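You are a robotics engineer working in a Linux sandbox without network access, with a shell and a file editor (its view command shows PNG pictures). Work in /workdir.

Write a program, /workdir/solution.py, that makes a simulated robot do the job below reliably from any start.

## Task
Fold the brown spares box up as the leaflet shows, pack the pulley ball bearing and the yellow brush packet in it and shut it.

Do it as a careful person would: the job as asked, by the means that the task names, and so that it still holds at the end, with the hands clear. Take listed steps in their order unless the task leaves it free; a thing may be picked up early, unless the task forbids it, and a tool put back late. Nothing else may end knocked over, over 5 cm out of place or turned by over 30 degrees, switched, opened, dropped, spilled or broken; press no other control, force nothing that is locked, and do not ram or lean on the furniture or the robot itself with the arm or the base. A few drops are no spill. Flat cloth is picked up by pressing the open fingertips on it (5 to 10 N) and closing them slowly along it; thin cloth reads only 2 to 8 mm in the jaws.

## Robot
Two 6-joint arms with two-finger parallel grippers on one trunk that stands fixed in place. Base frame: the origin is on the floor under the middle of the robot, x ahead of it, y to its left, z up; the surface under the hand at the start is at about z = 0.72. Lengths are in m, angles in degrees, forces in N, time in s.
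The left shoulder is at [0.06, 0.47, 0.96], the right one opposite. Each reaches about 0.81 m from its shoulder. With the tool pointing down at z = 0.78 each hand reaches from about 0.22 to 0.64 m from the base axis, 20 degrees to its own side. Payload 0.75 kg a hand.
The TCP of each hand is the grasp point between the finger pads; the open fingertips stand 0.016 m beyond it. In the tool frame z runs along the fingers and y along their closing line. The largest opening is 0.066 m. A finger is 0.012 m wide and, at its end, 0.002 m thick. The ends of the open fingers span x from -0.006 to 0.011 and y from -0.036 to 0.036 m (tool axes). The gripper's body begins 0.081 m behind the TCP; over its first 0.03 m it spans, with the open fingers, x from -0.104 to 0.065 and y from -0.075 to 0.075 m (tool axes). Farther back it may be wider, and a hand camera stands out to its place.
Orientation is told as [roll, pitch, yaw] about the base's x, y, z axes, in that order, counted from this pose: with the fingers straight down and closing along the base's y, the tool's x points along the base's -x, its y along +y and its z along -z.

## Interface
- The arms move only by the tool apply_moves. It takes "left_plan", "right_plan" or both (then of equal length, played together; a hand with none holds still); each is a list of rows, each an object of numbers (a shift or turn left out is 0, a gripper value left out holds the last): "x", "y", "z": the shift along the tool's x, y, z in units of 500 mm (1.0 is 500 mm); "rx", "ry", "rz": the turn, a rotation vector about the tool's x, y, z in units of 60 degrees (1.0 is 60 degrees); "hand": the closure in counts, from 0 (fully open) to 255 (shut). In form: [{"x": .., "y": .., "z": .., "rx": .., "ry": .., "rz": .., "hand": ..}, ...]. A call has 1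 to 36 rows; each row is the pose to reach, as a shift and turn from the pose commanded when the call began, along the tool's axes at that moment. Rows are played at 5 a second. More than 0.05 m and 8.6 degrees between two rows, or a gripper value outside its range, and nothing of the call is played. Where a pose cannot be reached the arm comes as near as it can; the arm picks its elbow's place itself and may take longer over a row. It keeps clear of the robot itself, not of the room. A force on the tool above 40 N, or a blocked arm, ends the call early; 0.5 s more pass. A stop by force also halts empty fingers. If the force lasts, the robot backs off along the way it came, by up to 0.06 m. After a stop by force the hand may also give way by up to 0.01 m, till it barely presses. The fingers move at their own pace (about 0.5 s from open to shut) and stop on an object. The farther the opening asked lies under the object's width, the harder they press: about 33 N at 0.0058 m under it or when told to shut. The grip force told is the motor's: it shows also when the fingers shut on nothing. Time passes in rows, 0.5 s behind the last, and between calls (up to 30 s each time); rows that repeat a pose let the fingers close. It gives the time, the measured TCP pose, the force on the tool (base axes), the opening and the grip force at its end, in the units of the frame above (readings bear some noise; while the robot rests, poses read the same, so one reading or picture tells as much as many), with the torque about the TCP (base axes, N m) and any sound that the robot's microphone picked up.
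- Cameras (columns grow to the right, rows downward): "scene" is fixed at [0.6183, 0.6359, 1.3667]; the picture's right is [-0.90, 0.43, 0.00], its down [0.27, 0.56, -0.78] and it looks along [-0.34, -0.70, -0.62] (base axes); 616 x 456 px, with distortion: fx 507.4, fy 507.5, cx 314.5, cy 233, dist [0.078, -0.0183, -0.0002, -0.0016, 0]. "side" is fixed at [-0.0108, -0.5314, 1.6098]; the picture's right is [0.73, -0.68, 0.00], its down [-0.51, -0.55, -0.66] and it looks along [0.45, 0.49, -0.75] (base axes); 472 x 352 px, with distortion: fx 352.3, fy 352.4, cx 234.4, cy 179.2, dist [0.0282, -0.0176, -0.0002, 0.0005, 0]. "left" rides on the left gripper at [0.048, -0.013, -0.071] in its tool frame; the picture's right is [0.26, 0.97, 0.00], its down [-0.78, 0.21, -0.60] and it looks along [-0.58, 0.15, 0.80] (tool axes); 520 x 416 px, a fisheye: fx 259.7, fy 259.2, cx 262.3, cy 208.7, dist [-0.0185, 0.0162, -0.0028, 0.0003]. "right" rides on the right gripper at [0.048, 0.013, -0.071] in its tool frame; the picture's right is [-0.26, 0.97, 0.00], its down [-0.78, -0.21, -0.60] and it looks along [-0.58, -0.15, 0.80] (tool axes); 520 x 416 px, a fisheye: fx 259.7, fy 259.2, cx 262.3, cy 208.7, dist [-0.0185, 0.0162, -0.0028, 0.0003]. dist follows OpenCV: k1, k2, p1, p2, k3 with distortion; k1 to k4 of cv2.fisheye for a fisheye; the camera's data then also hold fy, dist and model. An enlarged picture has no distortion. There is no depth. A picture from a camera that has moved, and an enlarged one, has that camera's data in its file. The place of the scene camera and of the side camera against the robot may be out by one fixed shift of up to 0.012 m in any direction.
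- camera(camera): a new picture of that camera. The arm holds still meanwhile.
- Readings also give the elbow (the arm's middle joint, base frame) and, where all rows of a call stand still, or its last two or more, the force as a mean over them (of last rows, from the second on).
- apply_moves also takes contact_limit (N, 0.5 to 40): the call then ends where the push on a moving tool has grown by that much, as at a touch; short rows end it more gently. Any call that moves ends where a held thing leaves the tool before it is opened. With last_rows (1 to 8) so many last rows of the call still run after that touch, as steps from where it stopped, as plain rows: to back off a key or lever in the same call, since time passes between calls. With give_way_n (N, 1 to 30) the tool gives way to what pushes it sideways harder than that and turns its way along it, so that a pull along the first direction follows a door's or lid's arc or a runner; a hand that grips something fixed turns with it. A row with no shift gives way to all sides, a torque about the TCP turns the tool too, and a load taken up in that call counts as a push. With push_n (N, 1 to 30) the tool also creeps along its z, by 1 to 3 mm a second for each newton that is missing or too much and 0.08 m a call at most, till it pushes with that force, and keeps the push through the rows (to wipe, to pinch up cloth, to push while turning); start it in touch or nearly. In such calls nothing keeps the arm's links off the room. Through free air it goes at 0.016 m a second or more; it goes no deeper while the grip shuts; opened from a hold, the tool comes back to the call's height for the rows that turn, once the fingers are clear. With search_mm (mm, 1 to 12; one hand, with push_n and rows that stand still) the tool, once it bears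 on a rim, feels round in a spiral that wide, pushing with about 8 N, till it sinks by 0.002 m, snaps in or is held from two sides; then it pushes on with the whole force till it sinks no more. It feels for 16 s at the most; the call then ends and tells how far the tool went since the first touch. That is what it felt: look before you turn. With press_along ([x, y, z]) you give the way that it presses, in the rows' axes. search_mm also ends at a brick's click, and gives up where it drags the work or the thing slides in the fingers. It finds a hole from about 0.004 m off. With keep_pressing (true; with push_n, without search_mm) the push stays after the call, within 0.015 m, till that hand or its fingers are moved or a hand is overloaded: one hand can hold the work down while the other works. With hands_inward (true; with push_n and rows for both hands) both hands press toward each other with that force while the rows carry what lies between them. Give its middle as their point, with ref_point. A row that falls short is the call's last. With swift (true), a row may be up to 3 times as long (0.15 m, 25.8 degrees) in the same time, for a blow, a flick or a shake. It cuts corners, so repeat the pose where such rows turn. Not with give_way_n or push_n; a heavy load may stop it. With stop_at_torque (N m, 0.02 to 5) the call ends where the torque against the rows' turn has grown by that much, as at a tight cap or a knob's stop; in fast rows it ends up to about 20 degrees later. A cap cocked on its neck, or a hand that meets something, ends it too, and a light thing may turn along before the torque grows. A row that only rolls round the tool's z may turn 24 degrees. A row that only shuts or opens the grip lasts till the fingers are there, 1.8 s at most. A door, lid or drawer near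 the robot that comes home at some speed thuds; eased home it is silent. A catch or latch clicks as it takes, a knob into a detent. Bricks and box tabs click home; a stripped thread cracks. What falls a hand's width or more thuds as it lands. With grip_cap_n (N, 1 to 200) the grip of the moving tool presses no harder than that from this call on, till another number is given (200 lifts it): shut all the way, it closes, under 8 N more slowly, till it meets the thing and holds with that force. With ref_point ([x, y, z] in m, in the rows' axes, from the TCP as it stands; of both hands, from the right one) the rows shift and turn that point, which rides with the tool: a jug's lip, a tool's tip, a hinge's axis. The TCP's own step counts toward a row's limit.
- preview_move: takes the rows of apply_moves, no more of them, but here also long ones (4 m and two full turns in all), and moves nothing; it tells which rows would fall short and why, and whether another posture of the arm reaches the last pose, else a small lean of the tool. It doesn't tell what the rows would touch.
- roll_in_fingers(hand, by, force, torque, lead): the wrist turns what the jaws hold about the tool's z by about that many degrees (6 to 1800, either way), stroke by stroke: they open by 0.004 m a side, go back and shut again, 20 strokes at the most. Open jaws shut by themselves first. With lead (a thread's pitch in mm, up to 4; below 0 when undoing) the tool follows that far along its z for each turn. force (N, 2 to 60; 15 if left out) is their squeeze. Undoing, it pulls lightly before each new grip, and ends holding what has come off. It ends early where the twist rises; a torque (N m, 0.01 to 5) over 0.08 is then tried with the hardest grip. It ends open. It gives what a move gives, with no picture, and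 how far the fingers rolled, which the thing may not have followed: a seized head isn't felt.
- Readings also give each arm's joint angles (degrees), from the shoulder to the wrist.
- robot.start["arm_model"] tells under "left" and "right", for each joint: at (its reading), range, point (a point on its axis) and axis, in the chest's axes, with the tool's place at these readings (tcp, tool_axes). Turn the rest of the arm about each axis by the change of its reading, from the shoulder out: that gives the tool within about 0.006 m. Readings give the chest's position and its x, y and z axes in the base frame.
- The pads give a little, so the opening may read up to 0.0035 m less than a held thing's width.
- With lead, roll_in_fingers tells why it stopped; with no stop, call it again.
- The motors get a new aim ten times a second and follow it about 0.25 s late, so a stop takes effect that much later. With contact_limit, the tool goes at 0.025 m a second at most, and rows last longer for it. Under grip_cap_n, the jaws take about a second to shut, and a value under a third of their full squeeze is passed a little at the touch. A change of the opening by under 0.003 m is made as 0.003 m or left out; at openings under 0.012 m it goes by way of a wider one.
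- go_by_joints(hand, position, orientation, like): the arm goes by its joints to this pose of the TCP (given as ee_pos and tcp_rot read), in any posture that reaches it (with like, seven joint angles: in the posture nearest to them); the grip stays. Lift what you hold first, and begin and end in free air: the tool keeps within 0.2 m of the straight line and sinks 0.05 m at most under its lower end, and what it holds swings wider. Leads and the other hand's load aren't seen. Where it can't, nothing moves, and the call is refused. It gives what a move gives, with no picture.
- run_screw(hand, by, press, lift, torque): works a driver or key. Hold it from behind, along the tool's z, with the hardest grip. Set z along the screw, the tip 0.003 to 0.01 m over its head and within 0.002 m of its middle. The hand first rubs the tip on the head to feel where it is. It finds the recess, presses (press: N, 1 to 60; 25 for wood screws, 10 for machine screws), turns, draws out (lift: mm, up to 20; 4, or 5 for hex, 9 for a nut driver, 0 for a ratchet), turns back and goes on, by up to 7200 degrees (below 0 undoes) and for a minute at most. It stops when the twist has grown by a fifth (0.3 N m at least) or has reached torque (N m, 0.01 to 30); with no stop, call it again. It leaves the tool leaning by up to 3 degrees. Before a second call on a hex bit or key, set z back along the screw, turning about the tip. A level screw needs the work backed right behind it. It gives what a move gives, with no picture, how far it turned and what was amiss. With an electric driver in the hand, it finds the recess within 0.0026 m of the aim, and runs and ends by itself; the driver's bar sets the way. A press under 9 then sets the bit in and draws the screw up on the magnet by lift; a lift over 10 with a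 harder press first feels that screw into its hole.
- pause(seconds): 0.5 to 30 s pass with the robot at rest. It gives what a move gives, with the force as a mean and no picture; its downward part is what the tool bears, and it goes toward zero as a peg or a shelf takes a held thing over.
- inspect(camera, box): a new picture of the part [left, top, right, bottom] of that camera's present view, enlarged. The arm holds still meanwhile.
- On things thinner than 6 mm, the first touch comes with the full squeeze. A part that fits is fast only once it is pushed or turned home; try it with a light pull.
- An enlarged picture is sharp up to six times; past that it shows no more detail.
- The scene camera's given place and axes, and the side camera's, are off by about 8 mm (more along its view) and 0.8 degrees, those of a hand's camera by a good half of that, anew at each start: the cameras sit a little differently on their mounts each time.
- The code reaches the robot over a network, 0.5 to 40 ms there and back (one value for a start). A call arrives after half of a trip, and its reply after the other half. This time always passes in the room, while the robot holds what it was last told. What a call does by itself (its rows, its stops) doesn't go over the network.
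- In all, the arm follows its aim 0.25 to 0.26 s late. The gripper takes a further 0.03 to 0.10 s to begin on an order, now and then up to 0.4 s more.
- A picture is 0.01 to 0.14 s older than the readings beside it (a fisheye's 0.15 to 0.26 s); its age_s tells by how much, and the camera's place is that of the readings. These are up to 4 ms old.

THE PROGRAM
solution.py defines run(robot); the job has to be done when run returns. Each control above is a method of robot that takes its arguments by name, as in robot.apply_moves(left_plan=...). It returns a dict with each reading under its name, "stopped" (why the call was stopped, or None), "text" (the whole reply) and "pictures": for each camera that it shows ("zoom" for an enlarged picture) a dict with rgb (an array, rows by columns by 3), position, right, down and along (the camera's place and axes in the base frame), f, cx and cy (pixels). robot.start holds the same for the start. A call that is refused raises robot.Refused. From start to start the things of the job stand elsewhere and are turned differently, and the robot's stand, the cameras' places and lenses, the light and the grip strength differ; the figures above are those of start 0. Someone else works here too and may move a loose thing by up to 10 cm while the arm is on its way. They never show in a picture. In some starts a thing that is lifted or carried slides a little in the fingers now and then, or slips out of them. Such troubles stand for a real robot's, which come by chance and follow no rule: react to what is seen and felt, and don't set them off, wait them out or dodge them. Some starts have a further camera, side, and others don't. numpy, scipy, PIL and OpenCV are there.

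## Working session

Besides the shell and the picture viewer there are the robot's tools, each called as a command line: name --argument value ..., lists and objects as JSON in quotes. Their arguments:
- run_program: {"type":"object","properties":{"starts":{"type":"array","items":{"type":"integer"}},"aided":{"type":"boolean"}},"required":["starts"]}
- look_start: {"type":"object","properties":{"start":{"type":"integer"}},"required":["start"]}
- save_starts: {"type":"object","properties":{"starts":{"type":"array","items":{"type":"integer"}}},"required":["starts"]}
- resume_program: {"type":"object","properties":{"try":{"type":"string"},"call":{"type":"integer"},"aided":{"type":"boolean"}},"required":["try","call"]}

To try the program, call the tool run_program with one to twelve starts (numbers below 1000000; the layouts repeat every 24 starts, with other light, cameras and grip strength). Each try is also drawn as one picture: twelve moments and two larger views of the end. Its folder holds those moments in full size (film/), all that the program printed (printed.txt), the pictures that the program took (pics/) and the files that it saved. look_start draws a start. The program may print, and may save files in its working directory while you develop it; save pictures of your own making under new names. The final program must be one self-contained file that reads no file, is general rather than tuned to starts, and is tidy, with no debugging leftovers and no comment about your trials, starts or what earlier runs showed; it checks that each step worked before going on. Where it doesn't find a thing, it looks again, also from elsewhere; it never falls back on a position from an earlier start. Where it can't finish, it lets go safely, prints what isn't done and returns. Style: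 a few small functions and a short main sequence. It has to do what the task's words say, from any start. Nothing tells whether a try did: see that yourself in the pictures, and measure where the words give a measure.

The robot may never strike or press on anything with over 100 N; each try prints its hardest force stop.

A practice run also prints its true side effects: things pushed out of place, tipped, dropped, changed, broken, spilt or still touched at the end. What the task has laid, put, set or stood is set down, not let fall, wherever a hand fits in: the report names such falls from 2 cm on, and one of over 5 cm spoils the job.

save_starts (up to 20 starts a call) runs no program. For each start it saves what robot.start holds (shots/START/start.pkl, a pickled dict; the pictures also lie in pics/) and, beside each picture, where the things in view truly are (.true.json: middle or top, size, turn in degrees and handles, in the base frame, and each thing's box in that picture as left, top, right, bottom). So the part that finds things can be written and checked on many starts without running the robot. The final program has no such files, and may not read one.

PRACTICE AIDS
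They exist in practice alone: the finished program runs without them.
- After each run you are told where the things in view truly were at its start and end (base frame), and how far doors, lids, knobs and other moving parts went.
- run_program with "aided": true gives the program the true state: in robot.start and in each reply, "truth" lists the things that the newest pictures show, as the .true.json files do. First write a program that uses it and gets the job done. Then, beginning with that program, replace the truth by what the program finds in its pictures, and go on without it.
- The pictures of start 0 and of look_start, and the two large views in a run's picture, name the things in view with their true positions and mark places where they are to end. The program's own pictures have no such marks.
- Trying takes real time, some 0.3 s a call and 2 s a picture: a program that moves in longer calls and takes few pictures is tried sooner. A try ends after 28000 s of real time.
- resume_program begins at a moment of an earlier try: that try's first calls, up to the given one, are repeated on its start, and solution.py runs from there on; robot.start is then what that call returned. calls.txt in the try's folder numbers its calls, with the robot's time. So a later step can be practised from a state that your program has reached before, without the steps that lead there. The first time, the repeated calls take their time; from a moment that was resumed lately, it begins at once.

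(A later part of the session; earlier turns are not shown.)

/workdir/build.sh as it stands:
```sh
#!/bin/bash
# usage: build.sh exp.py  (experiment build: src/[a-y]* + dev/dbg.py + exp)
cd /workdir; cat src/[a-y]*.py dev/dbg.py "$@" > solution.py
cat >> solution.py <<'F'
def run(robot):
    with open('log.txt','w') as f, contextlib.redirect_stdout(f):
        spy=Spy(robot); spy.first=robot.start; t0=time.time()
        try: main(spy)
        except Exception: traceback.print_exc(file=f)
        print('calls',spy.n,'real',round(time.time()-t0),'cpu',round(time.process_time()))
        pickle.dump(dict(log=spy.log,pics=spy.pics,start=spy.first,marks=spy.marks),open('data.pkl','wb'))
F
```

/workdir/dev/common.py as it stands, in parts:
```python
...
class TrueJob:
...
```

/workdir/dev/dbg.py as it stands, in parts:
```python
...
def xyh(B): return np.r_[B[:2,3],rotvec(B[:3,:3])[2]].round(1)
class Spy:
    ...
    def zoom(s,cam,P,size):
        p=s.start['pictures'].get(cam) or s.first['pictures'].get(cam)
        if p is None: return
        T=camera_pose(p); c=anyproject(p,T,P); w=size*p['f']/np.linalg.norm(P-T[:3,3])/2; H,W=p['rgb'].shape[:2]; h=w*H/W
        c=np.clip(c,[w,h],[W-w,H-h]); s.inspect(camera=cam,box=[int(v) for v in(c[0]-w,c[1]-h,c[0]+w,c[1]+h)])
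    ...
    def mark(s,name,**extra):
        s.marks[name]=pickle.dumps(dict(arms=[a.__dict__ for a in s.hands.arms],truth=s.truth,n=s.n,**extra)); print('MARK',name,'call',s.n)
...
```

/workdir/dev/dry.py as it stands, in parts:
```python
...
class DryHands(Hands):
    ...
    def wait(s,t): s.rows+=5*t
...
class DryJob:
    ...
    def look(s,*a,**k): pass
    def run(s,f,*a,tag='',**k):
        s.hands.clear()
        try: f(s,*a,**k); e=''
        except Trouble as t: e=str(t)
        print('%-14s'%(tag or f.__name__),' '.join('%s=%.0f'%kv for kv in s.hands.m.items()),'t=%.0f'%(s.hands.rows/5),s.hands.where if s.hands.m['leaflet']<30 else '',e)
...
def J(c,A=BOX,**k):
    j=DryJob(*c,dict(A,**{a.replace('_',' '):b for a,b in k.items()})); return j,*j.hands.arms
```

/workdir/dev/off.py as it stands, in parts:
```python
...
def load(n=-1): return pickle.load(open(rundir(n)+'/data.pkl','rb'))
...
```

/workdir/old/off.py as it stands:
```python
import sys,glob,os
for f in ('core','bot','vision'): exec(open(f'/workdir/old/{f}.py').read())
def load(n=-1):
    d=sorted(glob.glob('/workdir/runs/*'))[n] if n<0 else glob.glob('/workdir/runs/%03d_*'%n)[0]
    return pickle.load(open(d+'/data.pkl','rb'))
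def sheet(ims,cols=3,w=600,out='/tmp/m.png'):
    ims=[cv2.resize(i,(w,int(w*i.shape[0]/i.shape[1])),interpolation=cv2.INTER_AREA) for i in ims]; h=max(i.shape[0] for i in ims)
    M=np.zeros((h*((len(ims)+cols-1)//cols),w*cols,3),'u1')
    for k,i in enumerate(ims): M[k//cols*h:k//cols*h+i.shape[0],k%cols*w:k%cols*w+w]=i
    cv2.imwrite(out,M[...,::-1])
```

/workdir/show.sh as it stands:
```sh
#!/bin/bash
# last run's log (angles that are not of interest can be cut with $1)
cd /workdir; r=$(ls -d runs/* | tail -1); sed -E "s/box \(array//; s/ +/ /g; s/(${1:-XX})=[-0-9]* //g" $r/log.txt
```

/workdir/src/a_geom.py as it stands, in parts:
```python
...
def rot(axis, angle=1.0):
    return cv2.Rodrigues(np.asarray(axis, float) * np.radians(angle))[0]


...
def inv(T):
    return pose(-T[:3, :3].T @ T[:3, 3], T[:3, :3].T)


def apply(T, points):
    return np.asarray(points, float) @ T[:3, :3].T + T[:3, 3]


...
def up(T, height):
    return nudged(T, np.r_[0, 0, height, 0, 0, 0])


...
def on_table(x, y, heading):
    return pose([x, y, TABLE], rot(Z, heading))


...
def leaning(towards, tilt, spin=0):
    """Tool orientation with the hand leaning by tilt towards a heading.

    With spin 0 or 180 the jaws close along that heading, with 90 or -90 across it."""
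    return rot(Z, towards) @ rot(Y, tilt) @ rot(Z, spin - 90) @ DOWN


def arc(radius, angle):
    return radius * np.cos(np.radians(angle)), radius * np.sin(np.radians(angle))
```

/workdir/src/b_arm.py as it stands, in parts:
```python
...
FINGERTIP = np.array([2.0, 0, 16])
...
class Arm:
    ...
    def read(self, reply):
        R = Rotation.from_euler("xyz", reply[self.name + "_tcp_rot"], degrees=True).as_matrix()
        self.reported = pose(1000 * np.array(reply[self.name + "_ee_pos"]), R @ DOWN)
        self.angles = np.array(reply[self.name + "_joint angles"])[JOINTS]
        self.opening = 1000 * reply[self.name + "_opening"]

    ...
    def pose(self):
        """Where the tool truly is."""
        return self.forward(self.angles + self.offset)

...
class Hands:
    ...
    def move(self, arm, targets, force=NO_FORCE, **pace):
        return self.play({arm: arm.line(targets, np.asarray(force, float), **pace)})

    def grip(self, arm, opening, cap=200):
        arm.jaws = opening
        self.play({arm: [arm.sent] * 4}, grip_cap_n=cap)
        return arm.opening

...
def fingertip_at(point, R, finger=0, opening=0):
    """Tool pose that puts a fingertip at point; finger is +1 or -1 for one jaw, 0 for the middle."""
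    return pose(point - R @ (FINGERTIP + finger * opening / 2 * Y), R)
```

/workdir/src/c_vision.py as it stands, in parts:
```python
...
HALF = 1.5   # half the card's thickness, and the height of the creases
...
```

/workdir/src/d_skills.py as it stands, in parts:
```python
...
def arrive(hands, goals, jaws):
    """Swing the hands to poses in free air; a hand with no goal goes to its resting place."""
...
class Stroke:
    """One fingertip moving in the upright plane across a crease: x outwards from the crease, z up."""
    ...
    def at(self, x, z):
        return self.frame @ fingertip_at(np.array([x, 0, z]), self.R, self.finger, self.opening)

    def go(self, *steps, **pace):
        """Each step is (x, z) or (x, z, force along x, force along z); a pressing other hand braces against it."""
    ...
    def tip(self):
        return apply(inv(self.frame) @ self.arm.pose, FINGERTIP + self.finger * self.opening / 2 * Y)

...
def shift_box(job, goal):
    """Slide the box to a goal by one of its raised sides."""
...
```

```bash
cd /workdir; cat dev/e17.py; cat dev/clear.py; ls runs | tail -3; ls runs/037_start3 runs/037_start3/pics; ./show.sh 'LBE|RBE|LFE|RFE|front|rim|inner'
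```

```text
def main(robot):
    job=TrueJob(robot,33,'packed'); h=hands=job.hands; L,R=h.arms
    w=31; name='flap'; W,H=L,R
    frame=job.box@pose([213.5,0,0]); held=pressing_pose(apply(job.box,[130,-35,0]),heading(frame)+180,28)
    arrive(h,{H:up(held,60),W:Stroke(h,W,frame,0,15).at(w+20,70)},{H:0,W:36}); press(h,{H:held},20)
    for tilt,push,across,hold in ((15,12,3,1),(15,6,3,0),(15,13,3,0),(38,9,4,0),(38,13,4,0)):
        job.look(); frame=job.box@pose([213.5,0,0]); s=Stroke(h,W,frame,0,tilt,36); print('trial',tilt,push,across); ref=[]
        def say():
            job.look(); a=job.angles[name]; t=apply(inv(job.box@pose([213.5,0,0]))@frame,s.tip()); p=rot(Y,a)@(t-[0,0,1.5])-[w,0,0]; ref.append(p); f=frame[:3,:3].T@robot.last['left_force']
            print('  a%.1f (%.1f %.1f %.0f) F %.0f %.0f %.0f'%(a,p[0],p[2],p[1],*f),end=';'); return p[0]<ref[0][0]-5
        s.go((w+6,12)); s.go((w+4,0),(w+4,0,0,-4),step=3,least=2); z0=s.tip()[2]; print(' table',z0.round(1),end='')
        s.go((w+4,z0+.5),(w,z0+.5,-min(push,8),0),least=4); say()
        for z in (2.5,5,6.5) if hold else (3,6,7.5,9,10.5,12,14):
            a=np.degrees(z/w); s.go((*np.add(arc(w,a),(0,z0)),*np.add(arc(-push,a),arc(across*min(1,a/14),a+90))),least=2)
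            if say(): break
        else:
            if hold:
                robot.inspect(camera='left',box=[230,150,360,254])
                for k in range(4):
                    h.wait(2); say()
        s.go((w+8,20),least=3); print()
    s.go((w+20,70)); let_go(h,[H])
from scipy.spatial import cKDTree
def _box(x,y,z,d=8):
    g=np.stack(np.meshgrid(*[np.linspace(a,b,max(2,int((b-a)/d)+2)) for a,b in(x,y,z)],indexing='ij'),-1); m=np.ones(g.shape[:3],bool); m[1:-1,1:-1,1:-1]=False; return g[m]
def hand_cloud(name,op):
    s=-1 if name=='left' else 1
    F=[]
    for sg in(1,-1):
        for d in np.arange(0,98,4.):
            for x in np.linspace(max(-4-.32*d,-27),min(8+.3*d,27),5):
                for y in(min(.1*d,7),min(2+.36*d,25)): F.append([x,sg*(op/2+y),16-d])
    a=np.linspace(0,6.28,14); W=[[36*np.cos(t),36*np.sin(t),z] for t in a for z in np.arange(-225,-149,12)]
    return np.array(F),np.vstack([_box((-22,22),(-75,75),(-111,-81)),_box((-45,12),(-24,24),(-150,-111)),_box((-122,-45),(-24,24),(-152,-102)),_box((20,65),(s*13-12,s*13+12),(-108,-78)),W])
_C={}
def cloud(arm,q,op):
    k=(arm.name,round(op))
    if k not in _C: _C[k]=hand_cloud(arm.name,op)
    T,p,_=arm.chain(q); F,Bd=_C[k]; d=unit(p[2]-p[4]); e1=unit(np.cross(d,Z)); e2=np.cross(d,e1)
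    fore=np.array([p[4]+d*l+30*(np.cos(t)*e1+np.sin(t)*e2) for l in range(0,200,25) for t in np.linspace(0,6.28,8)])
    return apply(T,F),np.vstack([apply(T,Bd),fore])
def card_cloud(B,ang,names=None):
    Fr=panel_frames(ang); out=[]
    for i,n in enumerate(PANELS):
        P=apply(Fr[i],SPOTS[OWNER==i]) if (OWNER==i).any() else np.zeros((0,3))
        if names is None or n in names: out.append(P[P[:,2]>5])
    return apply(B,np.vstack(out))
def dist(A,Bc): return cKDTree(A).query(Bc)[0].min() if len(A) and len(Bc) else 999
def platform(P): return np.hypot(np.maximum(P[:,0]-190,0),np.maximum(P[:,2]-835,0)).min()
def margin(arm,q): return min((q-arm.limits[0]).min(),(arm.limits[1]-q).min())
035_start3
036_start3
037_start3
runs/037_start3:
calls.txt
data.pkl
film
film.png
log.txt
pics
printed.txt
solution.py

runs/037_start3/pics:
463_zoom.json
463_zoom.png
510_zoom.json
510_zoom.png
558_zoom.json
558_zoom.png
 rubbed [0. 0.1] [-7.3 19.1 25.6] [ 17.2 25.9 -11.8 -7.8] flap=6 LS=89 RS=90 RW=98
 rubbed [ 0. -0.2] [ 2.8 12.5 22.9] [ 17.2 25.6 -11.8 -7.8] flap=84 LS=89 RS=90 RW=98
 rubbed [ 0. -0.4] [ 2.3 15.9 20.1] [ 17.2 25.4 -11.8 -7.8] flap=84 LS=89 RS=90 RW=98
 rubbed [ 0. -0.2] [ 1.9 16.1 21. ] [ 17.2 25.6 -11.8 -7.8] flap=86 LS=89 RS=90 RW=98
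 rubbed [ 0. -0.2] [ 2.1 15.9 21.1] [ 17.2 25.6 -11.8 -7.8] flap=87 LS=89 RS=90 RW=98
#432 rubbed l err [-0.4 -0.8 1.5] F [-5. -9. -5.] op 30.0 flap=47 LS=89 RS=90 RW=98 ([351., -27., 90.]), 0)
#438 flap l err [1.4 0.7 0.3] F [-5. -7. -6.] op 50.0 flap=103 LS=89 RS=90 RW=98 ([351., -26., 90.]), 0)
#441 pinch 1.7 r err [ 0.6 -0.4 0.4] F [-3. 2. 5.] op 1.7 flap=103 LS=89 RS=90 RW=98 ([351., -26., 90.]), 0)
zoom flap=103 LS=89 RS=90 RW=98 [271.2 82.7 -11.8]
 rubbed [ 0. -0.2] [-29.5 29.8 21.5] [18. 25.8 -9.6 -6.8] flap=103 LS=89 LW=6 RS=90 RW=98
 rubbed [ 0. -0.3] [-16.2 19.9 23.1] [18. 25.7 -9.6 -6.8] flap=103 LS=89 LW=131 RS=90 RW=98
 rubbed [0 2] [-30.2 28.9 26.1] [18. 28. -9.6 -6.8] flap=103 LS=89 LW=75 RS=90 RW=98
 rubbed [ 0. -0.4] [-28.8 28.2 23.8] [18. 25.6 -9.6 -6.8] flap=103 LS=89 LW=81 RS=90 RW=98
 rubbed [0 2] [-28.7 29.1 22.6] [18. 28. -9.6 -6.8] flap=103 LS=89 LW=81 RS=90 RW=98
#477 rubbed l err [ 0.1 0.2 -0.7] F [15. -5. -6.] op 30.0 flap=103 LS=89 LW=74 RS=90 RW=98 ([275., 83., -12.]), 0)
#483 lw l err [-1.9 1.3 -2.2] F [ 9. -3. -6.] op 50.0 flap=103 LS=89 LW=100 RS=90 RW=98 ([275., 83., -12.]), 0)
#486 pinch 1.7 r err [-0.8 -0.5 0. ] F [-1. -9. 5.] op 1.7 flap=103 LS=89 LW=100 RS=90 RW=98 ([275., 83., -12.]), 0)
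zoom flap=103 LS=89 LW=100 RS=90 RW=98 [335.5 -20.1 84.2]
MARK packed call 491
calls 491 real 300 cpu 4
```

View /workdir/start0/pics/000_scene.png

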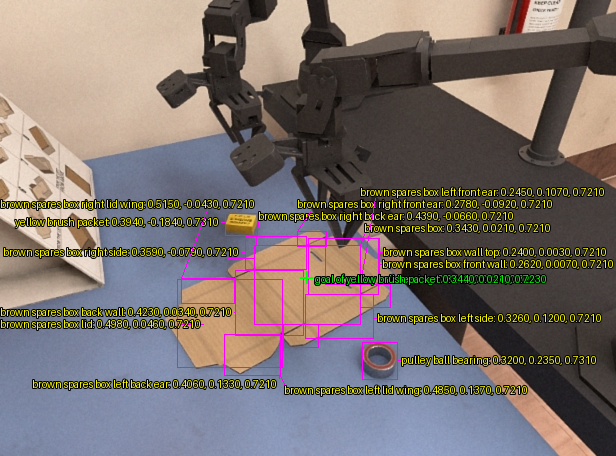

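View /workdir/runs/037_start3/pics/558_zoom.png

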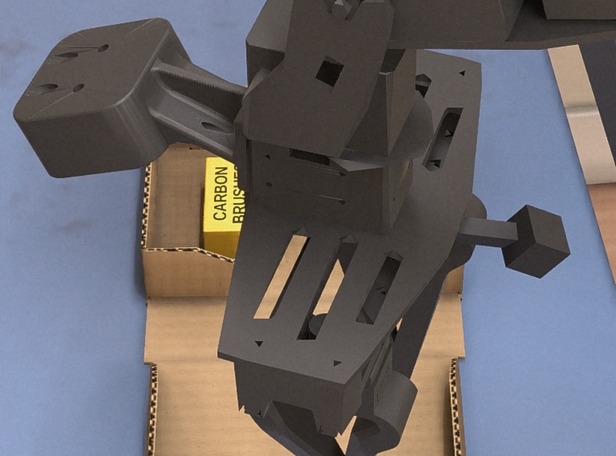

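```bash
cd /workdir; tail -3 runs/037_start3/calls.txt; python3 - <<'E'
exec(open('/workdir/dev/off.py').read())
d=load(37); m=pickle.loads(d['marks']['packed'])
for k,v in m['truth'].items(): print(k,{a:b for a,b in v.items() if a not in('name','box')})
E
```

```text
489 1003.1 s apply_moves
490 1006.4 s apply_moves
491 1006.4 s inspect
brown spares box {'centre': [0.339, -0.02, 0.721], 'size': [0.163, 0.123, 0.003], 'yaw': -6.0, 'tilt': 0, 'foot_top_z': [0.72, 0.723]}
pulley ball bearing {'centre': [0.307, -0.014, 0.734], 'size': [0.052, 0.052, 0.022], 'yaw': 163.0, 'tilt': 0, 'foot_top_z': [0.723, 0.745]}
inside {'top': [0.339, -0.018, 0.723], 'size': [0.136, 0.086], 'yaw': -6.0}
yellow brush packet {'centre': [0.373, -0.019, 0.734], 'size': [0.056, 0.038, 0.022], 'yaw': -96.0, 'tilt': 0, 'foot_top_z': [0.723, 0.745]}
right back ear {'centre': [0.404, 0.032, 0.741], 'handles': [[0.388, 0.034, 0.737]], 'moves': 'turns', 'axis': [0.0, 0.0, 1.0], 'pivot': [0.426, 0.03, 0.742], 'now': 90.0, 'shut_open': [90.0, 0.0]}
right side {'centre': [0.42, -0.028, 0.741], 'moves': 'turns', 'axis': [-0.1, -1.0, 0.0], 'pivot': [0.42, -0.028, 0.721], 'now': 89.9, 'shut_open': [90.0, 0.0]}
right lid wing {'centre': [0.429, 0.132, 0.736], 'handles': [[0.429, 0.14, 0.744]], 'moves': 'turns', 'axis': [-0.1, -1.0, 0.0], 'pivot': [0.431, 0.129, 0.722], 'now': 98.3, 'shut_open': [90.0, 0.0]}
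left side {'centre': [0.258, -0.012, 0.741], 'moves': 'turns', 'axis': [0.1, 1.0, 0.0], 'pivot': [0.258, -0.012, 0.721], 'now': 89.0, 'shut_open': [90.0, 0.0]}
right front ear {'centre': [0.407, -0.086, 0.741], 'handles': [[0.388, -0.085, 0.737]], 'moves': 'turns', 'axis': [-0.01, 0.0, -1.0], 'pivot': [0.431, -0.086, 0.742], 'now': 89.5, 'shut_open': [90.0, 0.0]}
left back ear {'centre': [0.286, 0.045, 0.741], 'handles': [[0.302, 0.044, 0.733]], 'moves': 'turns', 'axis': [0.02, 0.0, -1.0], 'pivot': [0.263, 0.046, 0.742], 'now': 87.0, 'shut_open': [90.0, 0.0]}
back wall {'centre': [0.347, 0.061, 0.722], 'moves': 'turns', 'axis': [1.0, -0.1, 0.0], 'pivot': [0.345, 0.041, 0.721], 'now': 0.1, 'shut_open': [90.0, 0.0]}
left front ear {'centre': [0.276, -0.072, 0.741], 'handles': [[0.294, -0.074, 0.734]], 'moves': 'turns', 'axis': [-0.02, 0.0, 1.0], 'pivot': [0.252, -0.07, 0.742], 'now': 89.5, 'shut_open': [90.0, 0.0]}
lid {'centre': [0.355, 0.137, 0.722], 'moves': 'turns', 'axis': [1.0, -0.1, 0.0], 'pivot': [0.349, 0.08, 0.722], 'now': -0.1, 'shut_open': [90.0, 0.0]}
left lid wing {'centre': [0.281, 0.146, 0.736], 'handles': [[0.283, 0.155, 0.744]], 'moves': 'turns', 'axis': [0.1, 1.0, 0.0], 'pivot': [0.278, 0.144, 0.722], 'now': 99.8, 'shut_open': [90.0, 0.0]}
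front wall {'centre': [0.333, -0.081, 0.741], 'moves': 'turns', 'axis': [-1.0, 0.1, 0.0], 'pivot': [0.333, -0.081, 0.721], 'now': 89.3, 'shut_open': [90.0, 0.0]}
wall top {'centre': [0.333, -0.078, 0.761], 'moves': 'turns', 'axis': [-1.0, 0.1, 0.0], 'pivot': [0.333, -0.082, 0.76], 'now': 80.4, 'shut_open': [90.0, 0.0]}
lid flap {'centre': [0.36, 0.189, 0.736], 'handles': [[0.36, 0.188, 0.744]], 'moves': 'turns', 'axis': [1.0, -0.1, 0.0], 'pivot': [0.36, 0.193, 0.722], 'now': 102.7, 'shut_open': [90.0, 0.0]}
inner wall {'centre': [0.333, -0.074, 0.742], 'handles': [[0.334, -0.074, 0.731]], 'moves': 'turns', 'axis': [-1.0, 0.1, 0.0], 'pivot': [0.333, -0.075, 0.762], 'now': 98.4, 'shut_open': [90.0, 0.0]}
leaflet {'centre': [0.635, -0.406, 0.853], 'size': [0.42, 0.193, 0.265], 'yaw': -93.0, 'tilt': 0, 'foot_top_z': [0.72, 0.985]}
```

```bash
cd /workdir; cat > dev/e18.py <<'E'
def on_lid(back,lid,s,out=HALF):
    return np.add(arc(39.1,back),arc(s,back+lid))+arc(out,back+lid-90)+(0,HALF)
def hold_side(job,H,u=-15,tilt=40,spin=-90,force=12):
    h=job.hands; T=job.box@fingertip_at(np.array([u,-82,27]),leaning(180,tilt,spin))
    return T
def lid(job,spin=0,hspin=-90,say=lambda t:0):
    h=hands=job.hands; L,R=h.arms
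    frame=job.box@pose([61.5,0,0]); steep=Stroke(h,L,frame,spin,15,30); s=Stroke(h,L,frame,spin,40,0)
    T=hold_side(job,R,spin=hspin)
    arrive(h,{R:up(T,50),L:steep.at(172,70)},{R:30,L:30}); h.move(R,T,step=10); h.grip(R,0); h.move(R,T,-12*Z,least=3); say('held')
    steep.go((158,14)); steep.go((157,0),(157,0,0,-4),step=3,least=2); steep.go((157,.5),(152,.5,-8,0),least=4); say('touch')
    for part in(np.r_[.5:5:.7,5:20:1.5],np.r_[20:40:2.],np.r_[40:56:2.]):
        steep.go(*[(*arc(152-a*a/700,a),*np.add(arc(-8+a/12,a),arc(min(2,a/3),a+90))) for a in part]); say('rub')
    L.jaws=0; steep.go(arc(175,50),least=3); s.go((185,40)); say('released')
    s.go((160,10),step=8)
    for part in(((4,2),(10,6),(18,12),(25,16)),((35,22),(45,27),(52,31))):
        s.go(*[(*on_lid(b,l,104,3+max(0,9*np.sin(np.radians(72-b-l)))),*arc(2,b+l+90)) for b,l in part],step=8); say('under')
    for b,l,d,f in((65,28,70,3),(78,22,35,5),(90,15,0,11)):
        s.go((*on_lid(b,l,d,3),*arc(f,b+l+90)),step=8); say('slide')
    h.wait(8); say('dwell')
    s.go(on_lid(50,13,10,8),step=8); s.go(on_lid(50,10,98,15)); say('rest')
    return s
def shut(job,s,say=lambda t:0):
    h=hands=job.hands; L,R=h.arms
    for b,l,t in((60,15,40),(74,28,40),(80,48,35),(84,60,30)):
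        s.R=leaning(0,t,0 if s.finger>0 else 180); s.go((*on_lid(b,l,98,3),*arc(3,b+l+90)),step=8); say('shut')
    T=R.goal; h.move(R,T,least=2); h.grip(R,24); h.move(R,[T@pose([0,0,-25]),T@pose([0,0,-70])],step=10); say('holder off')
    for b,l,t in((86,70,25),(88,77,20),(89,83,15),(90,90,15)):
        s.R=leaning(0,t,0 if s.finger>0 else 180); s.go((*on_lid(b,l,98,2),*arc(4,b+l+90)),step=4); say('shut')
    s.go((*on_lid(90,90,98,1),0,-12),least=4); say('press')
def main(robot):
    job=TrueJob(robot,37,'packed'); h=job.hands; L,R=h.arms
    shift_box(job,on_table(320,40,95)); job.look()
    def say(t):
        job.look(); a=job.angles; F=job.box@pose([61.5,0,0])
        print('#%d'%robot.n,t,'tip',apply(inv(F)@L.pose,FINGERTIP).round(1),'goal',apply(inv(F)@L.goal,FINGERTIP).round(1),[round(a[k]) for k in('back','lid','flap','left wing','right wing','left back ear','right back ear','right side')],(F[:3,:3].T@robot.last['left_force']).round(),xyh(job.box),robot.truth['brown spares box']['tilt'])
    s=lid(job,say=say); job.mark('raised'); robot.camera(camera='scene')
    shut(job,s,say); job.mark('pressed'); job.zoom(250); h.wait(10); say('dwell')
    h.move(L,up(L.goal,10),step=3); say('up10'); h.move(L,up(L.goal,100)); say('up'); arrive(h,{},{}); h.wait(10); say('end'); job.zoom(250)
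E
python3 - <<'E'
exec(open('/workdir/dev/dry.py').read()); exec(open('/workdir/dev/e18.py').read())
for c in((320,40,95),(335,0,90),(320,70,100),(340,50,110),(300,40,80)):
  for spin in(0,180):
    for hs in(-90,):
        j,L,R=J(c); j.run(lambda j:shut(j,lid(j,spin,hs)),tag=str((c,spin,hs)))
print(leaning(180,40,-90)[:,0],leaning(180,40,90)[:,0])
E
```

```text
((320, 40, 95), 0, -90) hands=22 platform=40 leaflet=43 limit=18 q4=17 reach=512 table=34 card=54 t=69  
((320, 40, 95), 180, -90) hands=165 platform=11 leaflet=43 limit=1 q4=19 reach=512 table=59 card=54 t=11  the left arm cannot reach [300. 247. 739.]
((335, 0, 90), 0, -90) hands=22 platform=82 leaflet=36 limit=21 q4=24 reach=529 table=34 card=54 t=69  
((335, 0, 90), 180, -90) hands=105 platform=21 leaflet=36 limit=4 q4=23 reach=480 table=59 card=54 t=26  the left arm cannot reach [333. 257. 772.]
((320, 70, 100), 0, -90) hands=22 platform=14 leaflet=38 limit=11 q4=13 reach=548 table=34 card=54 t=69  
((320, 70, 100), 180, -90) hands=159 platform=56 leaflet=38 limit=11 q4=999 reach=548 table=59 card=54 t=10  the left arm cannot reach [282. 276. 753.]
((340, 50, 110), 0, -90) hands=22 platform=0 leaflet=28 limit=4 q4=9 reach=578 table=34 card=54 t=69 ('r', 4, [430.0, -154.0, 937.0]) 
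((340, 50, 110), 180, -90) hands=105 platform=0 leaflet=28 limit=4 q4=8 reach=578 table=59 card=54 t=25 ('r', 5, [430.0, -154.0, 937.0]) the left arm cannot reach [250. 291. 772.]
((300, 40, 80), 0, -90) hands=22 platform=48 leaflet=68 limit=26 q4=27 reach=479 table=34 card=54 t=69  
((300, 40, 80), 180, -90) hands=23 platform=15 leaflet=68 limit=9 q4=26 reach=476 table=34 card=54 t=73  
[-0.76604444 -0.         -0.64278761] [ 0.76604444 -0.          0.64278761]
```

```bash
cd /workdir; python3 - <<'E'
exec(open('/workdir/dev/dry.py').read()); exec(open('/workdir/dev/e18.py').read())
for c in((335,0,90),(320,0,85),(310,10,80),(335,-20,85),(300,-20,75)):
    for hs in(90,-90):
        j,L,R=J(c); j.run(lambda j:shut(j,lid(j,0,hs)),tag=str((c,hs)))
E
```

```text
((335, 0, 90), 90) hands=25 platform=82 leaflet=0 limit=21 q4=24 reach=529 table=34 card=57 t=70 ('r', 5, [410.0, -82.0, 862.0]) 
((335, 0, 90), -90) hands=22 platform=82 leaflet=36 limit=21 q4=24 reach=529 table=34 card=54 t=69  
((320, 0, 85), 90) hands=25 platform=68 leaflet=17 limit=22 q4=26 reach=522 table=34 card=57 t=70 ('r', 5, [393.0, -90.0, 869.0]) 
((320, 0, 85), -90) hands=22 platform=68 leaflet=50 limit=22 q4=26 reach=522 table=34 card=54 t=70  
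((310, 10, 80), 90) hands=25 platform=57 leaflet=27 limit=25 q4=22 reach=510 table=34 card=57 t=71 ('r', 5, [379.0, -126.0, 899.0]) 
((310, 10, 80), -90) hands=22 platform=57 leaflet=63 limit=25 q4=28 reach=510 table=34 card=54 t=70  
((335, -20, 85), 90) hands=25 platform=83 leaflet=13 limit=17 q4=28 reach=547 table=34 card=57 t=70 ('r', 5, [401.0, -105.0, 869.0]) 
((335, -20, 85), -90) hands=22 platform=83 leaflet=25 limit=17 q4=28 reach=547 table=34 card=54 t=70 ('r', 62, [411.0, -96.0, 814.0]) 
((300, -20, 75), 90) hands=25 platform=46 leaflet=44 limit=20 q4=19 reach=533 table=34 card=57 t=71  
((300, -20, 75), -90) hands=22 platform=46 leaflet=66 limit=20 q4=33 reach=533 table=34 card=54 t=70  
```

```bash
cd /workdir; sed -i 's/on_table(320,40,95)/on_table(305,-5,78)/; s/def lid(job,spin=0,hspin=-90/def lid(job,spin=0,hspin=90/' dev/e18.py; ./build.sh dev/common.py dev/e18.py
```

```text
(no output)
```

resume_program --try "037_start3" --call 491 --aided true

```text
start 3: the program ran to its end; ended at 1115 s after 47 calls; force stops 0; side effects: none; picture: runs/038_start3/film.png
truly, at the start (base frame, m): brown spares box middle [0.324, -0.033, 0.721], turned -92.0 degrees; pulley ball bearing middle [0.393, 0.183, 0.731], turned 169.0 degrees; brown spares box inside top [0.325, -0.033, 0.723], turned -92.0 degrees; yellow brush packet middle [0.416, -0.233, 0.731], turned -55.0 degrees; brown spares box right back ear middle [0.401, -0.136, 0.721], turned to 0.0 degrees (shut 90.0, open 0.0); brown spares box right side middle [0.32, -0.134, 0.721], turned to 0.0 degrees (shut 90.0, open 0.0); brown spares box right lid wing middle [0.48, -0.129, 0.721], turned to 0.0 degrees (shut 90.0, open 0.0); brown spares box left side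 middle [0.327, 0.068, 0.721], turned to 0.0 degrees (shut 90.0, open 0.0); brown spares box right front ear middle [0.238, -0.131, 0.721], turned to -0.0 degrees (shut 90.0, open 0.0); brown spares box left back ear middle [0.407, 0.065, 0.721], turned to 0.0 degrees (shut 90.0, open 0.0); brown spares box back wall middle [0.405, -0.035, 0.721], turned to -0.0 degrees (shut 90.0, open 0.0); brown spares box left front ear middle [0.244, 0.071, 0.721], turned to -0.0 degrees (shut 90.0, open 0.0); brown spares box lid middle [0.481, -0.038, 0.721], turned to -0.0 degrees (shut 90.0, open 0.0); brown spares box left lid wing middle [0.486, 0.053, 0.721], turned to 0.0 degrees (shut 90.0, open 0.0); brown spares box front wall middle [0.242, -0.03, 0.721], turned to -0.0 degrees (shut 90.0, open 0.0); brown spares box wall top middle [0.219, -0.03, 0.721], turned to -0.0 degrees (shut 90.0, open 0.0)
truly, at the end (base frame, m): brown spares box middle [0.311, -0.005, 0.721], turned -11.0 degrees; pulley ball bearing middle [0.281, 0.003, 0.734], turned 157.0 degrees; brown spares box inside top [0.311, -0.003, 0.723], turned -11.0 degrees; yellow brush packet middle [0.344, -0.007, 0.734], turned -101.0 degrees; brown spares box lid flap middle [0.351, 0.194, 0.778], turned to 83.2 degrees (shut 90.0, open 0.0); brown spares box left lid wing middle [0.268, 0.158, 0.758], turned to 99.7 degrees (shut 90.0, open 0.0); brown spares box lid middle [0.341, 0.146, 0.744], turned to 16.6 degrees (shut 90.0, open 0.0); brown spares box right lid wing middle [0.414, 0.128, 0.758], turned to 98.3 degrees (shut 90.0, open 0.0); leaflet middle [0.635, -0.406, 0.853], turned -93.0 degrees; brown spares box wall top middle [0.299, -0.062, 0.761], turned to 80.4 degrees (shut 90.0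, open 0.0); brown spares box front wall middle [0.299, -0.066, 0.741], turned to 89.3 degrees (shut 90.0, open 0.0); brown spares box back wall middle [0.327, 0.075, 0.723], turned to 3.7 degrees (shut 90.0, open 0.0); brown spares box inner wall middle [0.3, -0.059, 0.742], turned to 98.4 degrees (shut 90.0, open 0.0); brown spares box left back ear middle [0.264, 0.065, 0.741], turned to 87.0 degrees (shut 90.0, open 0.0); brown spares box right back ear middle [0.38, 0.04, 0.741], turned to 89.9 degrees (shut 90.0, open 0.0); brown spares box left front ear middle [0.243, -0.051, 0.741], turned to 89.5 degrees (shut 90.0, open 0.0)
truly, parts that move: brown spares box right back ear turns from 90 (shut) to 0 (open) degrees: 0 at the start, 0 to 90.1 on the way, 89.9 at the end; brown spares box right side turns from 90 (shut) to 0 (open) degrees: 0 at the start, 0 to 90.5 on the way, 90.5 at the end; brown spares box right lid wing turns from 90 (shut) to 0 (open) degrees: 0 at the start, 0 to 98.5 on the way, 98.3 at the end; brown spares box left side turns from 90 (shut) to 0 (open) degrees: 0 at the start, 0 to 89.2 on the way, 88.9 at the end; brown spares box right front ear turns from 90 (shut) to 0 (open) degrees: -0 at the start, -0 to 89.5 on the way, 89.5 at the end; brown spares box left back ear turns from 90 (shut) to 0 (open) degrees: 0 at the start, 0 to 87.2 on the way, 87 at the end; brown spares box back wall turns from 90 (shut) to 0 (open) degrees: -0 at the start, -0.2 to 21.7 on the way, 3.7 at the end; brown spares box left front ear turns from 90 (shut) to 0 (open) degrees: -0 at the start, -0 to 89.5 on the way, 89.5 at the end
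```

```bash
cd /workdir; ./show.sh 'LBE|RBE|LFE|RFE|front|rim|inner'
```

```text
#494 pinch 1.7 r err [-1.5 2.3 -1.2] F [-7. 6. 4.] op 1.7 flap=103 LS=89 LW=100 RS=90 RW=98 ([336., -19., 84.]), 0)
#501 held tip [158. -0.2 72. ] goal [157.5 -0. 73.9] [0, 0, 103, 100, 98, 87, 90, 90] [-0. -1. 4.] [306.5 -5.2 78.2] 0
#504 touch tip [137.7 -4.1 4.3] goal [137.5 -3.5 4.4] [0, 0, 103, 100, 98, 87, 90, 90] [17. 10. 8.] [306.5 -5.2 79.2] 0
#505 rub tip [129.5 -2.8 51.5] goal [130.9 -5.3 52. ] [8, 14, 103, 100, 98, 87, 90, 90] [10. 3. -6.] [307.5 -7.2 80.2] 0
#506 rub tip [96.8 -1.6 98.9] goal [105.4 -4.4 96.2] [10, 41, 98, 100, 98, 87, 90, 90] [ 4. -1. 0.] [307.5 -7.2 80.2] 0
#507 rub tip [ 66.7 1.8 124.3] goal [ 74.1 -3.3 123.5] [22, 45, 83, 100, 98, 87, 90, 90] [ 4. 3. -3.] [307.5 -7.2 80.2] 0
#509 released tip [188.6 -7.4 38.8] goal [186.6 -7.3 40. ] [2, 16, 88, 100, 98, 87, 90, 90] [ 0. -2. 3.] [307.5 -7.2 80.2] 0
#511 under tip [117.8 -4.3 81.9] goal [120.6 -5. 80.5] [13, 33, 88, 100, 98, 87, 90, 90] [-0. 1. -8.] [307.5 -7.2 80.2] 0
#512 under tip [ 35.3 2. 134. ] goal [ 40.5 -2.4 135.2] [3, 20, 90, 100, 98, 87, 90, 90] [5. 8. 3.] [307.5 -6.2 80.2] 0
#513 slide tip [ 8.7 5.8 106.1] goal [ 16.6 -1.5 107. ] [3, 20, 90, 100, 98, 87, 90, 90] [5. 7. 4.] [307.5 -6.2 80.2] 0
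#514 slide tip [-6.3 11.4 75. ] goal [ 5.8 -1.2 74.7] [3, 20, 90, 100, 98, 87, 90, 90] [5. 7. 3.] [307.5 -6.2 80.2] 0
#515 slide tip [-23.2 27.4 42.5] goal [ 3.7 -1.1 41.4] [3, 20, 90, 100, 98, 87, 90, 90] [6. 6. 5.] [307.5 -6.2 80.2] 0
#516 dwell tip [-25.9 27.3 42.6] goal [ 2.7 -0.1 41.4] [3, 20, 90, 100, 98, 87, 90, 90] [2. 3. 4.] [307.5 -5.2 79.2] 0
#518 rest tip [ 88.2 -2.1 108.9] goal [ 86.9 -1.6 108.8] [4, 16, 83, 100, 98, 87, 90, 90] [ -5. -10. -6.] [307.5 -5.2 79.2] 0
MARK raised call 518
#520 shut tip [ 40.6 3.1 131.6] goal [ 47.6 -0.9 129.2] [4, 16, 83, 100, 98, 87, 90, 90] [ 0. 0. -7.] [307.5 -5.2 79.2] 0
#521 shut tip [-14.2 7.3 135.3] goal [ -6.9 0. 135.6] [4, 16, 83, 100, 98, 87, 90, 90] [6. 8. 1.] [307.5 -5.2 79.2] 0
#522 shut tip [-57.7 8.4 116.6] goal [-52.4 0.6 119.1] [4, 16, 83, 100, 98, 87, 90, 90] [7. 9. 2.] [307.5 -4.2 79.2] 0
#523 shut tip [-75.8 8.1 96.7] goal [-74.6 1. 100.4] [4, 16, 83, 100, 98, 87, 90, 90] [8. 7. 3.] [307.5 -4.2 79.2] 0
#526 holder off tip [-76. 7.9 96.2] goal [-73.6 1.2 100.4] [4, 17, 83, 100, 98, 87, 90, 90] [6. 6. 2.] [307.5 -5.2 79.2] 0
#527 shut tip [-88.3 9.4 76.6] goal [-86.2 1.4 82.2] [4, 17, 83, 100, 98, 87, 90, 90] [10. 9. 2.] [307.5 -5.2 79.2] 0
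#528 shut tip [-92.3 7.3 61. ] goal [-93. 1.5 67.9] [4, 17, 83, 100, 98, 87, 90, 90] [11. 10. 2.] [307.5 -5.2 79.2] 0
#529 shut tip [-93.7 5.4 49.4] goal [-96.3 1.6 56.2] [4, 17, 83, 100, 98, 87, 90, 90] [12. 10. 3.] [307.5 -5.2 79.2] 0
#530 shut tip [-95.9 3.5 36.5] goal [-98.2 1.6 42.6] [4, 17, 83, 100, 98, 87, 90, 90] [8. 7. 4.] [307.5 -5.2 79.2] 0
#531 press tip [-93.7 5.8 26.5] goal [-98.2 1.6 41.6] [4, 17, 83, 100, 98, 87, 90, 90] [1. 0. 3.] [307.5 -5.2 79.2] 0
MARK pressed call 531
zoom back=4 lid=17 flap=83 LS=89 LW=100 RS=90 RW=98 [307.5 -5.2 79.2]
#533 dwell tip [-93. 6.5 25. ] goal [-98.2 1.6 41.6] [4, 17, 83, 100, 98, 87, 90, 90] [1. 1. 2.] [307.5 -5.2 79.2] 0
#534 up10 tip [-97.1 3.2 49.6] goal [-98.2 1.6 51.6] [4, 17, 83, 100, 98, 87, 90, 90] [-0. -1. -7.] [307.5 -5.2 79.2] 0
#535 up tip [-97.6 0.8 148.5] goal [-98.2 1.6 151.6] [4, 17, 83, 100, 98, 87, 90, 90] [-1. -0. -6.] [307.5 -5.2 79.2] 0
#537 end tip [280.3 22.1 253.6] goal [280. 20.7 250.6] [4, 17, 83, 100, 98, 87, 90, 90] [-2. -6. -0.] [307.5 -5.2 79.2] 0
zoom back=4 lid=17 flap=83 LS=89 LW=100 RS=90 RW=98 [307.5 -5.2 79.2]
calls 538 real 136 cpu 2
```

```bash
cd /workdir; cat > dev/e18.py <<'E'
def on_lid(back,lid,s,out=HALF):
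    return np.add(arc(39.1,back),arc(s,back+lid))+arc(out,back+lid-90)+(0,HALF)
def lid(job,spin=0,hspin=90,say=lambda t:0):
    h=hands=job.hands; L,R=h.arms
    frame=job.box@pose([61.5,0,0]); steep=Stroke(h,L,frame,spin,15,66); s=Stroke(h,L,frame,spin,40,66)
    T=job.box@fingertip_at(np.array([-15,-82,27]),leaning(180,40,hspin))
    arrive(h,{R:up(T,50),L:steep.at(172,70)},{R:30,L:66}); h.move(R,T,step=10); h.grip(R,0); h.move(R,T,-12*Z,least=3); say('held')
    steep.go((158,14)); steep.go((157,0),(157,0,0,-4),step=3,least=2); steep.go((157,.5),(152,.5,-7,0),least=4); say('touch')
    for part in(np.r_[.5:5:.7,5:20:1.5],np.r_[20:32:2.],np.r_[32:45:2.]):
        steep.go(*[(*arc(152-a*a/500,a),*np.add(arc(-7+a/9,a),arc(min(2,a/3),a+90))) for a in part]); say('rub')
    steep.go(arc(170,42),least=3); s.go((185,40)); say('released')
    s.go((160,7),step=8)
    for part in(((1,1,98),(6,5,98),(12,10,98),(20,15,98)),((30,21,95),(40,26,90)),((50,30,80),(60,36,72))):
        s.go(*[(*on_lid(b,l,d,2+max(0,(113-d)*np.tan(np.radians(50-b-l)))),*arc(2.5,b+l+90)) for b,l,d in part],step=8); say('under')
    return s
def shut(job,s,say=lambda t:0):
    h=hands=job.hands; L,R=h.arms
    for b,l,t in((70,42,40),(77,49,35),(82,56,30)):
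        s.R=leaning(0,t,0 if s.finger>0 else 180); s.go((*on_lid(b,l,72,2),*arc(5,b+l+90)),step=6); say('shut')
    T=R.goal; h.move(R,T,least=2); h.grip(R,24); h.move(R,[T@pose([0,0,-25]),T@pose([0,0,-70])],step=10); say('holder off')
    for b,l,t in((85,65,25),(87,73,20),(88,79,15),(89,84,15),(90,90,15)):
        s.R=leaning(0,t,0 if s.finger>0 else 180); s.go((*on_lid(b,l,72,2),*arc(6,b+l+90)),step=4); say('shut')
    s.go((*on_lid(90,90,72,1),0,-15),least=4); say('press')
def main(robot):
    job=TrueJob(robot,37,'packed'); h=job.hands; L,R=h.arms
    shift_box(job,on_table(305,-5,78)); job.look()
    def say(t):
        job.look(); a=job.angles; F=job.box@pose([61.5,0,0]); tip=apply(inv(F)@L.pose,FINGERTIP+33*Y); rel=rot(Y,a['back']+a['lid'])@(tip-np.insert(on_lid(a['back'],0,0,0),1,0))
        print('#%d'%robot.n,t,'tip',tip.round(1),'goal',apply(inv(F)@L.goal,FINGERTIP+33*Y).round(1),'on lid',rel[[0,2]].round(),[round(a[k]) for k in('back','lid','flap','left wing','right wing','left back ear','right back ear','right side')],(F[:3,:3].T@robot.last['left_force']).round(),xyh(job.box),robot.truth['brown spares box']['tilt'])
    s=lid(job,say=say); job.mark('raised'); robot.camera(camera='scene')
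    shut(job,s,say); job.mark('pressed'); job.zoom(250); h.wait(10); say('dwell')
    h.move(L,up(L.goal,10),step=3); say('up10'); h.move(L,up(L.goal,100)); say('up'); arrive(h,{},{}); h.wait(10); say('end'); job.zoom(250)
E
python3 - <<'E'
exec(open('/workdir/dev/dry.py').read()); exec(open('/workdir/dev/e18.py').read())
for c in((305,-5,78),):
        j,L,R=J(c); j.run(lambda j:shut(j,lid(j,0,90)),tag=str((c)))
E
./build.sh dev/common.py dev/e18.py
```

```text
(305, -5, 78)  hands=18 platform=55 leaflet=35 limit=23 q4=20 reach=526 table=34 card=57 t=53  
```

resume_program --try "037_start3" --call 491 --aided true

```text
start 3: the program ran to its end; ended at 1045 s after 20 calls; force stops 1, the hardest at 40 N; side effects: spares box right side is still touched; picture: runs/039_start3/film.png
truly, at the start (base frame, m): brown spares box middle [0.324, -0.033, 0.721], turned -92.0 degrees; pulley ball bearing middle [0.393, 0.183, 0.731], turned 169.0 degrees; brown spares box inside top [0.325, -0.033, 0.723], turned -92.0 degrees; yellow brush packet middle [0.416, -0.233, 0.731], turned -55.0 degrees; brown spares box right back ear middle [0.401, -0.136, 0.721], turned to 0.0 degrees (shut 90.0, open 0.0); brown spares box right side middle [0.32, -0.134, 0.721], turned to 0.0 degrees (shut 90.0, open 0.0); brown spares box right lid wing middle [0.48, -0.129, 0.721], turned to 0.0 degrees (shut 90.0, open 0.0); brown spares box left side middle [0.327, 0.068, 0.721], turned to 0.0 degrees (shut 90.0, open 0.0); brown spares box right front ear middle [0.238, -0.131, 0.721], turned to -0.0 degrees (shut 90.0, open 0.0); brown spares box left back ear middle [0.407, 0.065, 0.721], turned to 0.0 degrees (shut 90.0, open 0.0); brown spares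 box back wall middle [0.405, -0.035, 0.721], turned to -0.0 degrees (shut 90.0, open 0.0); brown spares box left front ear middle [0.244, 0.071, 0.721], turned to -0.0 degrees (shut 90.0, open 0.0); brown spares box lid middle [0.481, -0.038, 0.721], turned to -0.0 degrees (shut 90.0, open 0.0); brown spares box left lid wing middle [0.486, 0.053, 0.721], turned to 0.0 degrees (shut 90.0, open 0.0); brown spares box front wall middle [0.242, -0.03, 0.721], turned to -0.0 degrees (shut 90.0, open 0.0); brown spares box wall top middle [0.219, -0.03, 0.721], turned to -0.0 degrees (shut 90.0, open 0.0)
truly, at the end (base frame, m): brown spares box middle [0.311, -0.006, 0.721], turned -11.0 degrees; pulley ball bearing middle [0.28, 0.003, 0.734], turned 158.0 degrees; brown spares box inside top [0.311, -0.004, 0.723], turned -11.0 degrees; yellow brush packet middle [0.345, -0.008, 0.734], turned -101.0 degrees; brown spares box lid flap middle [0.349, 0.197, 0.756], turned to 102.5 degrees (shut 90.0, open 0.0); brown spares box right side middle [0.391, -0.021, 0.741], turned to 90.2 degrees (shut 90.0, open 0.0); brown spares box right front ear middle [0.356, -0.074, 0.741], turned to 89.5 degrees (shut 90.0, open 0.0); brown spares box lid middle [0.34, 0.148, 0.732], turned to 10.1 degrees (shut 90.0, open 0.0); brown spares box right lid wing middle [0.414, 0.134, 0.746], turned to 98.3 degrees (shut 90.0, open 0.0); brown spares box right back ear middle [0.38, 0.04, 0.741], turned to 89.9 degrees (shut 90.0, open 0.0); brown spares box inner wall middle [0.3, -0.059, 0.742], turned to 98.4 degrees (shut 90.0, open 0.0); brown spares box wall top middle [0.3, -0.063, 0.761], turned to 80.4 degrees (shut 90.0, open 0.0); brown spares box front wall middle [0.299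, -0.066, 0.741], turned to 89.3 degrees (shut 90.0, open 0.0); brown spares box left lid wing middle [0.267, 0.162, 0.746], turned to 99.8 degrees (shut 90.0, open 0.0); brown spares box back wall middle [0.326, 0.074, 0.722], turned to 0.1 degrees (shut 90.0, open 0.0); brown spares box left front ear middle [0.243, -0.052, 0.741], turned to 89.5 degrees (shut 90.0, open 0.0)
truly, parts that move: brown spares box right back ear turns from 90 (shut) to 0 (open) degrees: 0 at the start, 0 to 90 on the way, 89.9 at the end; brown spares box right side turns from 90 (shut) to 0 (open) degrees: 0 at the start, 0 to 90.2 on the way, 90.2 at the end; brown spares box right lid wing turns from 90 (shut) to 0 (open) degrees: 0 at the start, 0 to 98.3 on the way, 98.3 at the end; brown spares box left side turns from 90 (shut) to 0 (open) degrees: 0 at the start, 0 to 89 on the way, 89 at the end; brown spares box right front ear turns from 90 (shut) to 0 (open) degrees: -0 at the start, -0 to 89.5 on the way, 89.5 at the end; brown spares box left back ear turns from 90 (shut) to 0 (open) degrees: 0 at the start, 0 to 87 on the way, 87 at the end; brown spares box back wall turns from 90 (shut) to 0 (open) degrees: -0 at the start, -0 to 15 on the way, 0.1 at the end; brown spares box left front ear turns from 90 (shut) to 0 (open) degrees: -0 at the start, -0 to 89.5 on the way, 89.5 at the end
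```

```bash
cd /workdir; ./show.sh 'LBE|RBE|LFE|RFE|front|rim|inner'
```

```text
#494 pinch 1.7 r err [-2. 2. -2.4] F [-8. 7. 4.] op 1.7 flap=103 LS=89 LW=100 RS=90 RW=98 ([336., -19., 84.]), 0)
#501 held tip [172.6 0.7 68.9] goal [172. -0. 70.] on lid [133. 67.] [0, 0, 103, 100, 98, 87, 90, 90] [-0. -1. 4.] [306.5 -4.2 78.2] 0
#504 touch tip [152.7 0.7 -0.1] goal [152. 0. 0.5] on lid [114. -2.] [0, 0, 103, 100, 98, 87, 90, 90] [16. 9. 7.] [306.5 -4.2 78.2] 0
#505 rub tip [144.4 0.8 47.4] goal [145.2 -2.2 48. ] on lid [113. -2.] [9, 13, 103, 100, 98, 87, 90, 90] [ 9. 4. -5.] [307.5 -6.2 79.2] 0
#506 rub tip [129. 0.3 76.2] goal [131.8 -2. 75.1] on lid [113. -2.] [10, 28, 103, 100, 98, 87, 90, 90] [ 6. 2. -5.] [307.5 -6.2 79.2] 0
#507 rub tip [103.9 1.3 103.5] goal [108.3 -1.6 102.9] on lid [113. -1.] [15, 40, 103, 100, 98, 87, 90, 90] [ 2. -1. -7.] [307.5 -6.2 79.2] 0
#509 released tip [188.8 -2.6 39.2] goal [186.7 -2.9 40. ] on lid [154. 11.] [0, 10, 102, 100, 98, 87, 90, 90] [ 0. -3. 3.] [307.5 -6.2 79.2] 0
 * call 511 stopped stopped in row 5 (left hand): the force on the tool passed its limit at 40 N (the readings are from after the stop); the commanded pose is now the measured one
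Traceback (most recent call last):
 File "solution.py", line 812, in run
 try: main(spy)
 ~~~~^^^^^
 File "solution.py", line 806, in main
 s=lid(job,say=say); job.mark('raised'); robot.camera(camera='scene')
 File "solution.py", line 790, in lid
 s.go(*[(*on_lid(b,l,d,2+max(0,(113-d)*np.tan(np.radians(50-b-l)))),*arc(2.5,b+l+90)) for b,l,d in part],step=8); say('under')
 ~~~~^^^^^^^^^^^^^^^^^^^^^^^^^^^^^^^^^^^^^^^^^^^^^^^^^^^^^^^^^^^^^^^^^^^^^^^^^^^^^^^^^^^^^^^^^^^^^^^^^^^^^^^^^^^
 File "solution.py", line 563, in go
 self.hands.play(commands)
 ~~~~~~~~~~~~~~~^^^^^^^^^^
 File "solution.py", line 288, in play
 raise Trouble(stopped)
<run_path>.Trouble: stopped in row 5 (left hand): the force on the tool passed its limit at 40 N (the readings are from after the stop); the commanded pose is now the measured one
calls 511 real 48 cpu 2
```

```bash
cd /workdir; python3 - <<'E'
s=open('dev/e18.py').read()
a=s.index("    for part in(((1,1,98)"); b=s.index("    return s")
s=s[:a]+'''    for part in(((0,10,14),(8,14,15),(16,18,16)),((26,23,17),(38,28,22)),((50,32,30),(60,37,40))):
        s.go(*[(*np.maximum(on_lid(b,l,113,2)-arc(d,max(50,b+l)),(-999,7)),*arc(2.5,b+l+90)) for b,l,d in part],step=8); say('under')
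'''+s[b:]
open('dev/e18.py','w').write(s)
E
./build.sh dev/common.py dev/e18.py
```

```text
(no output)
```

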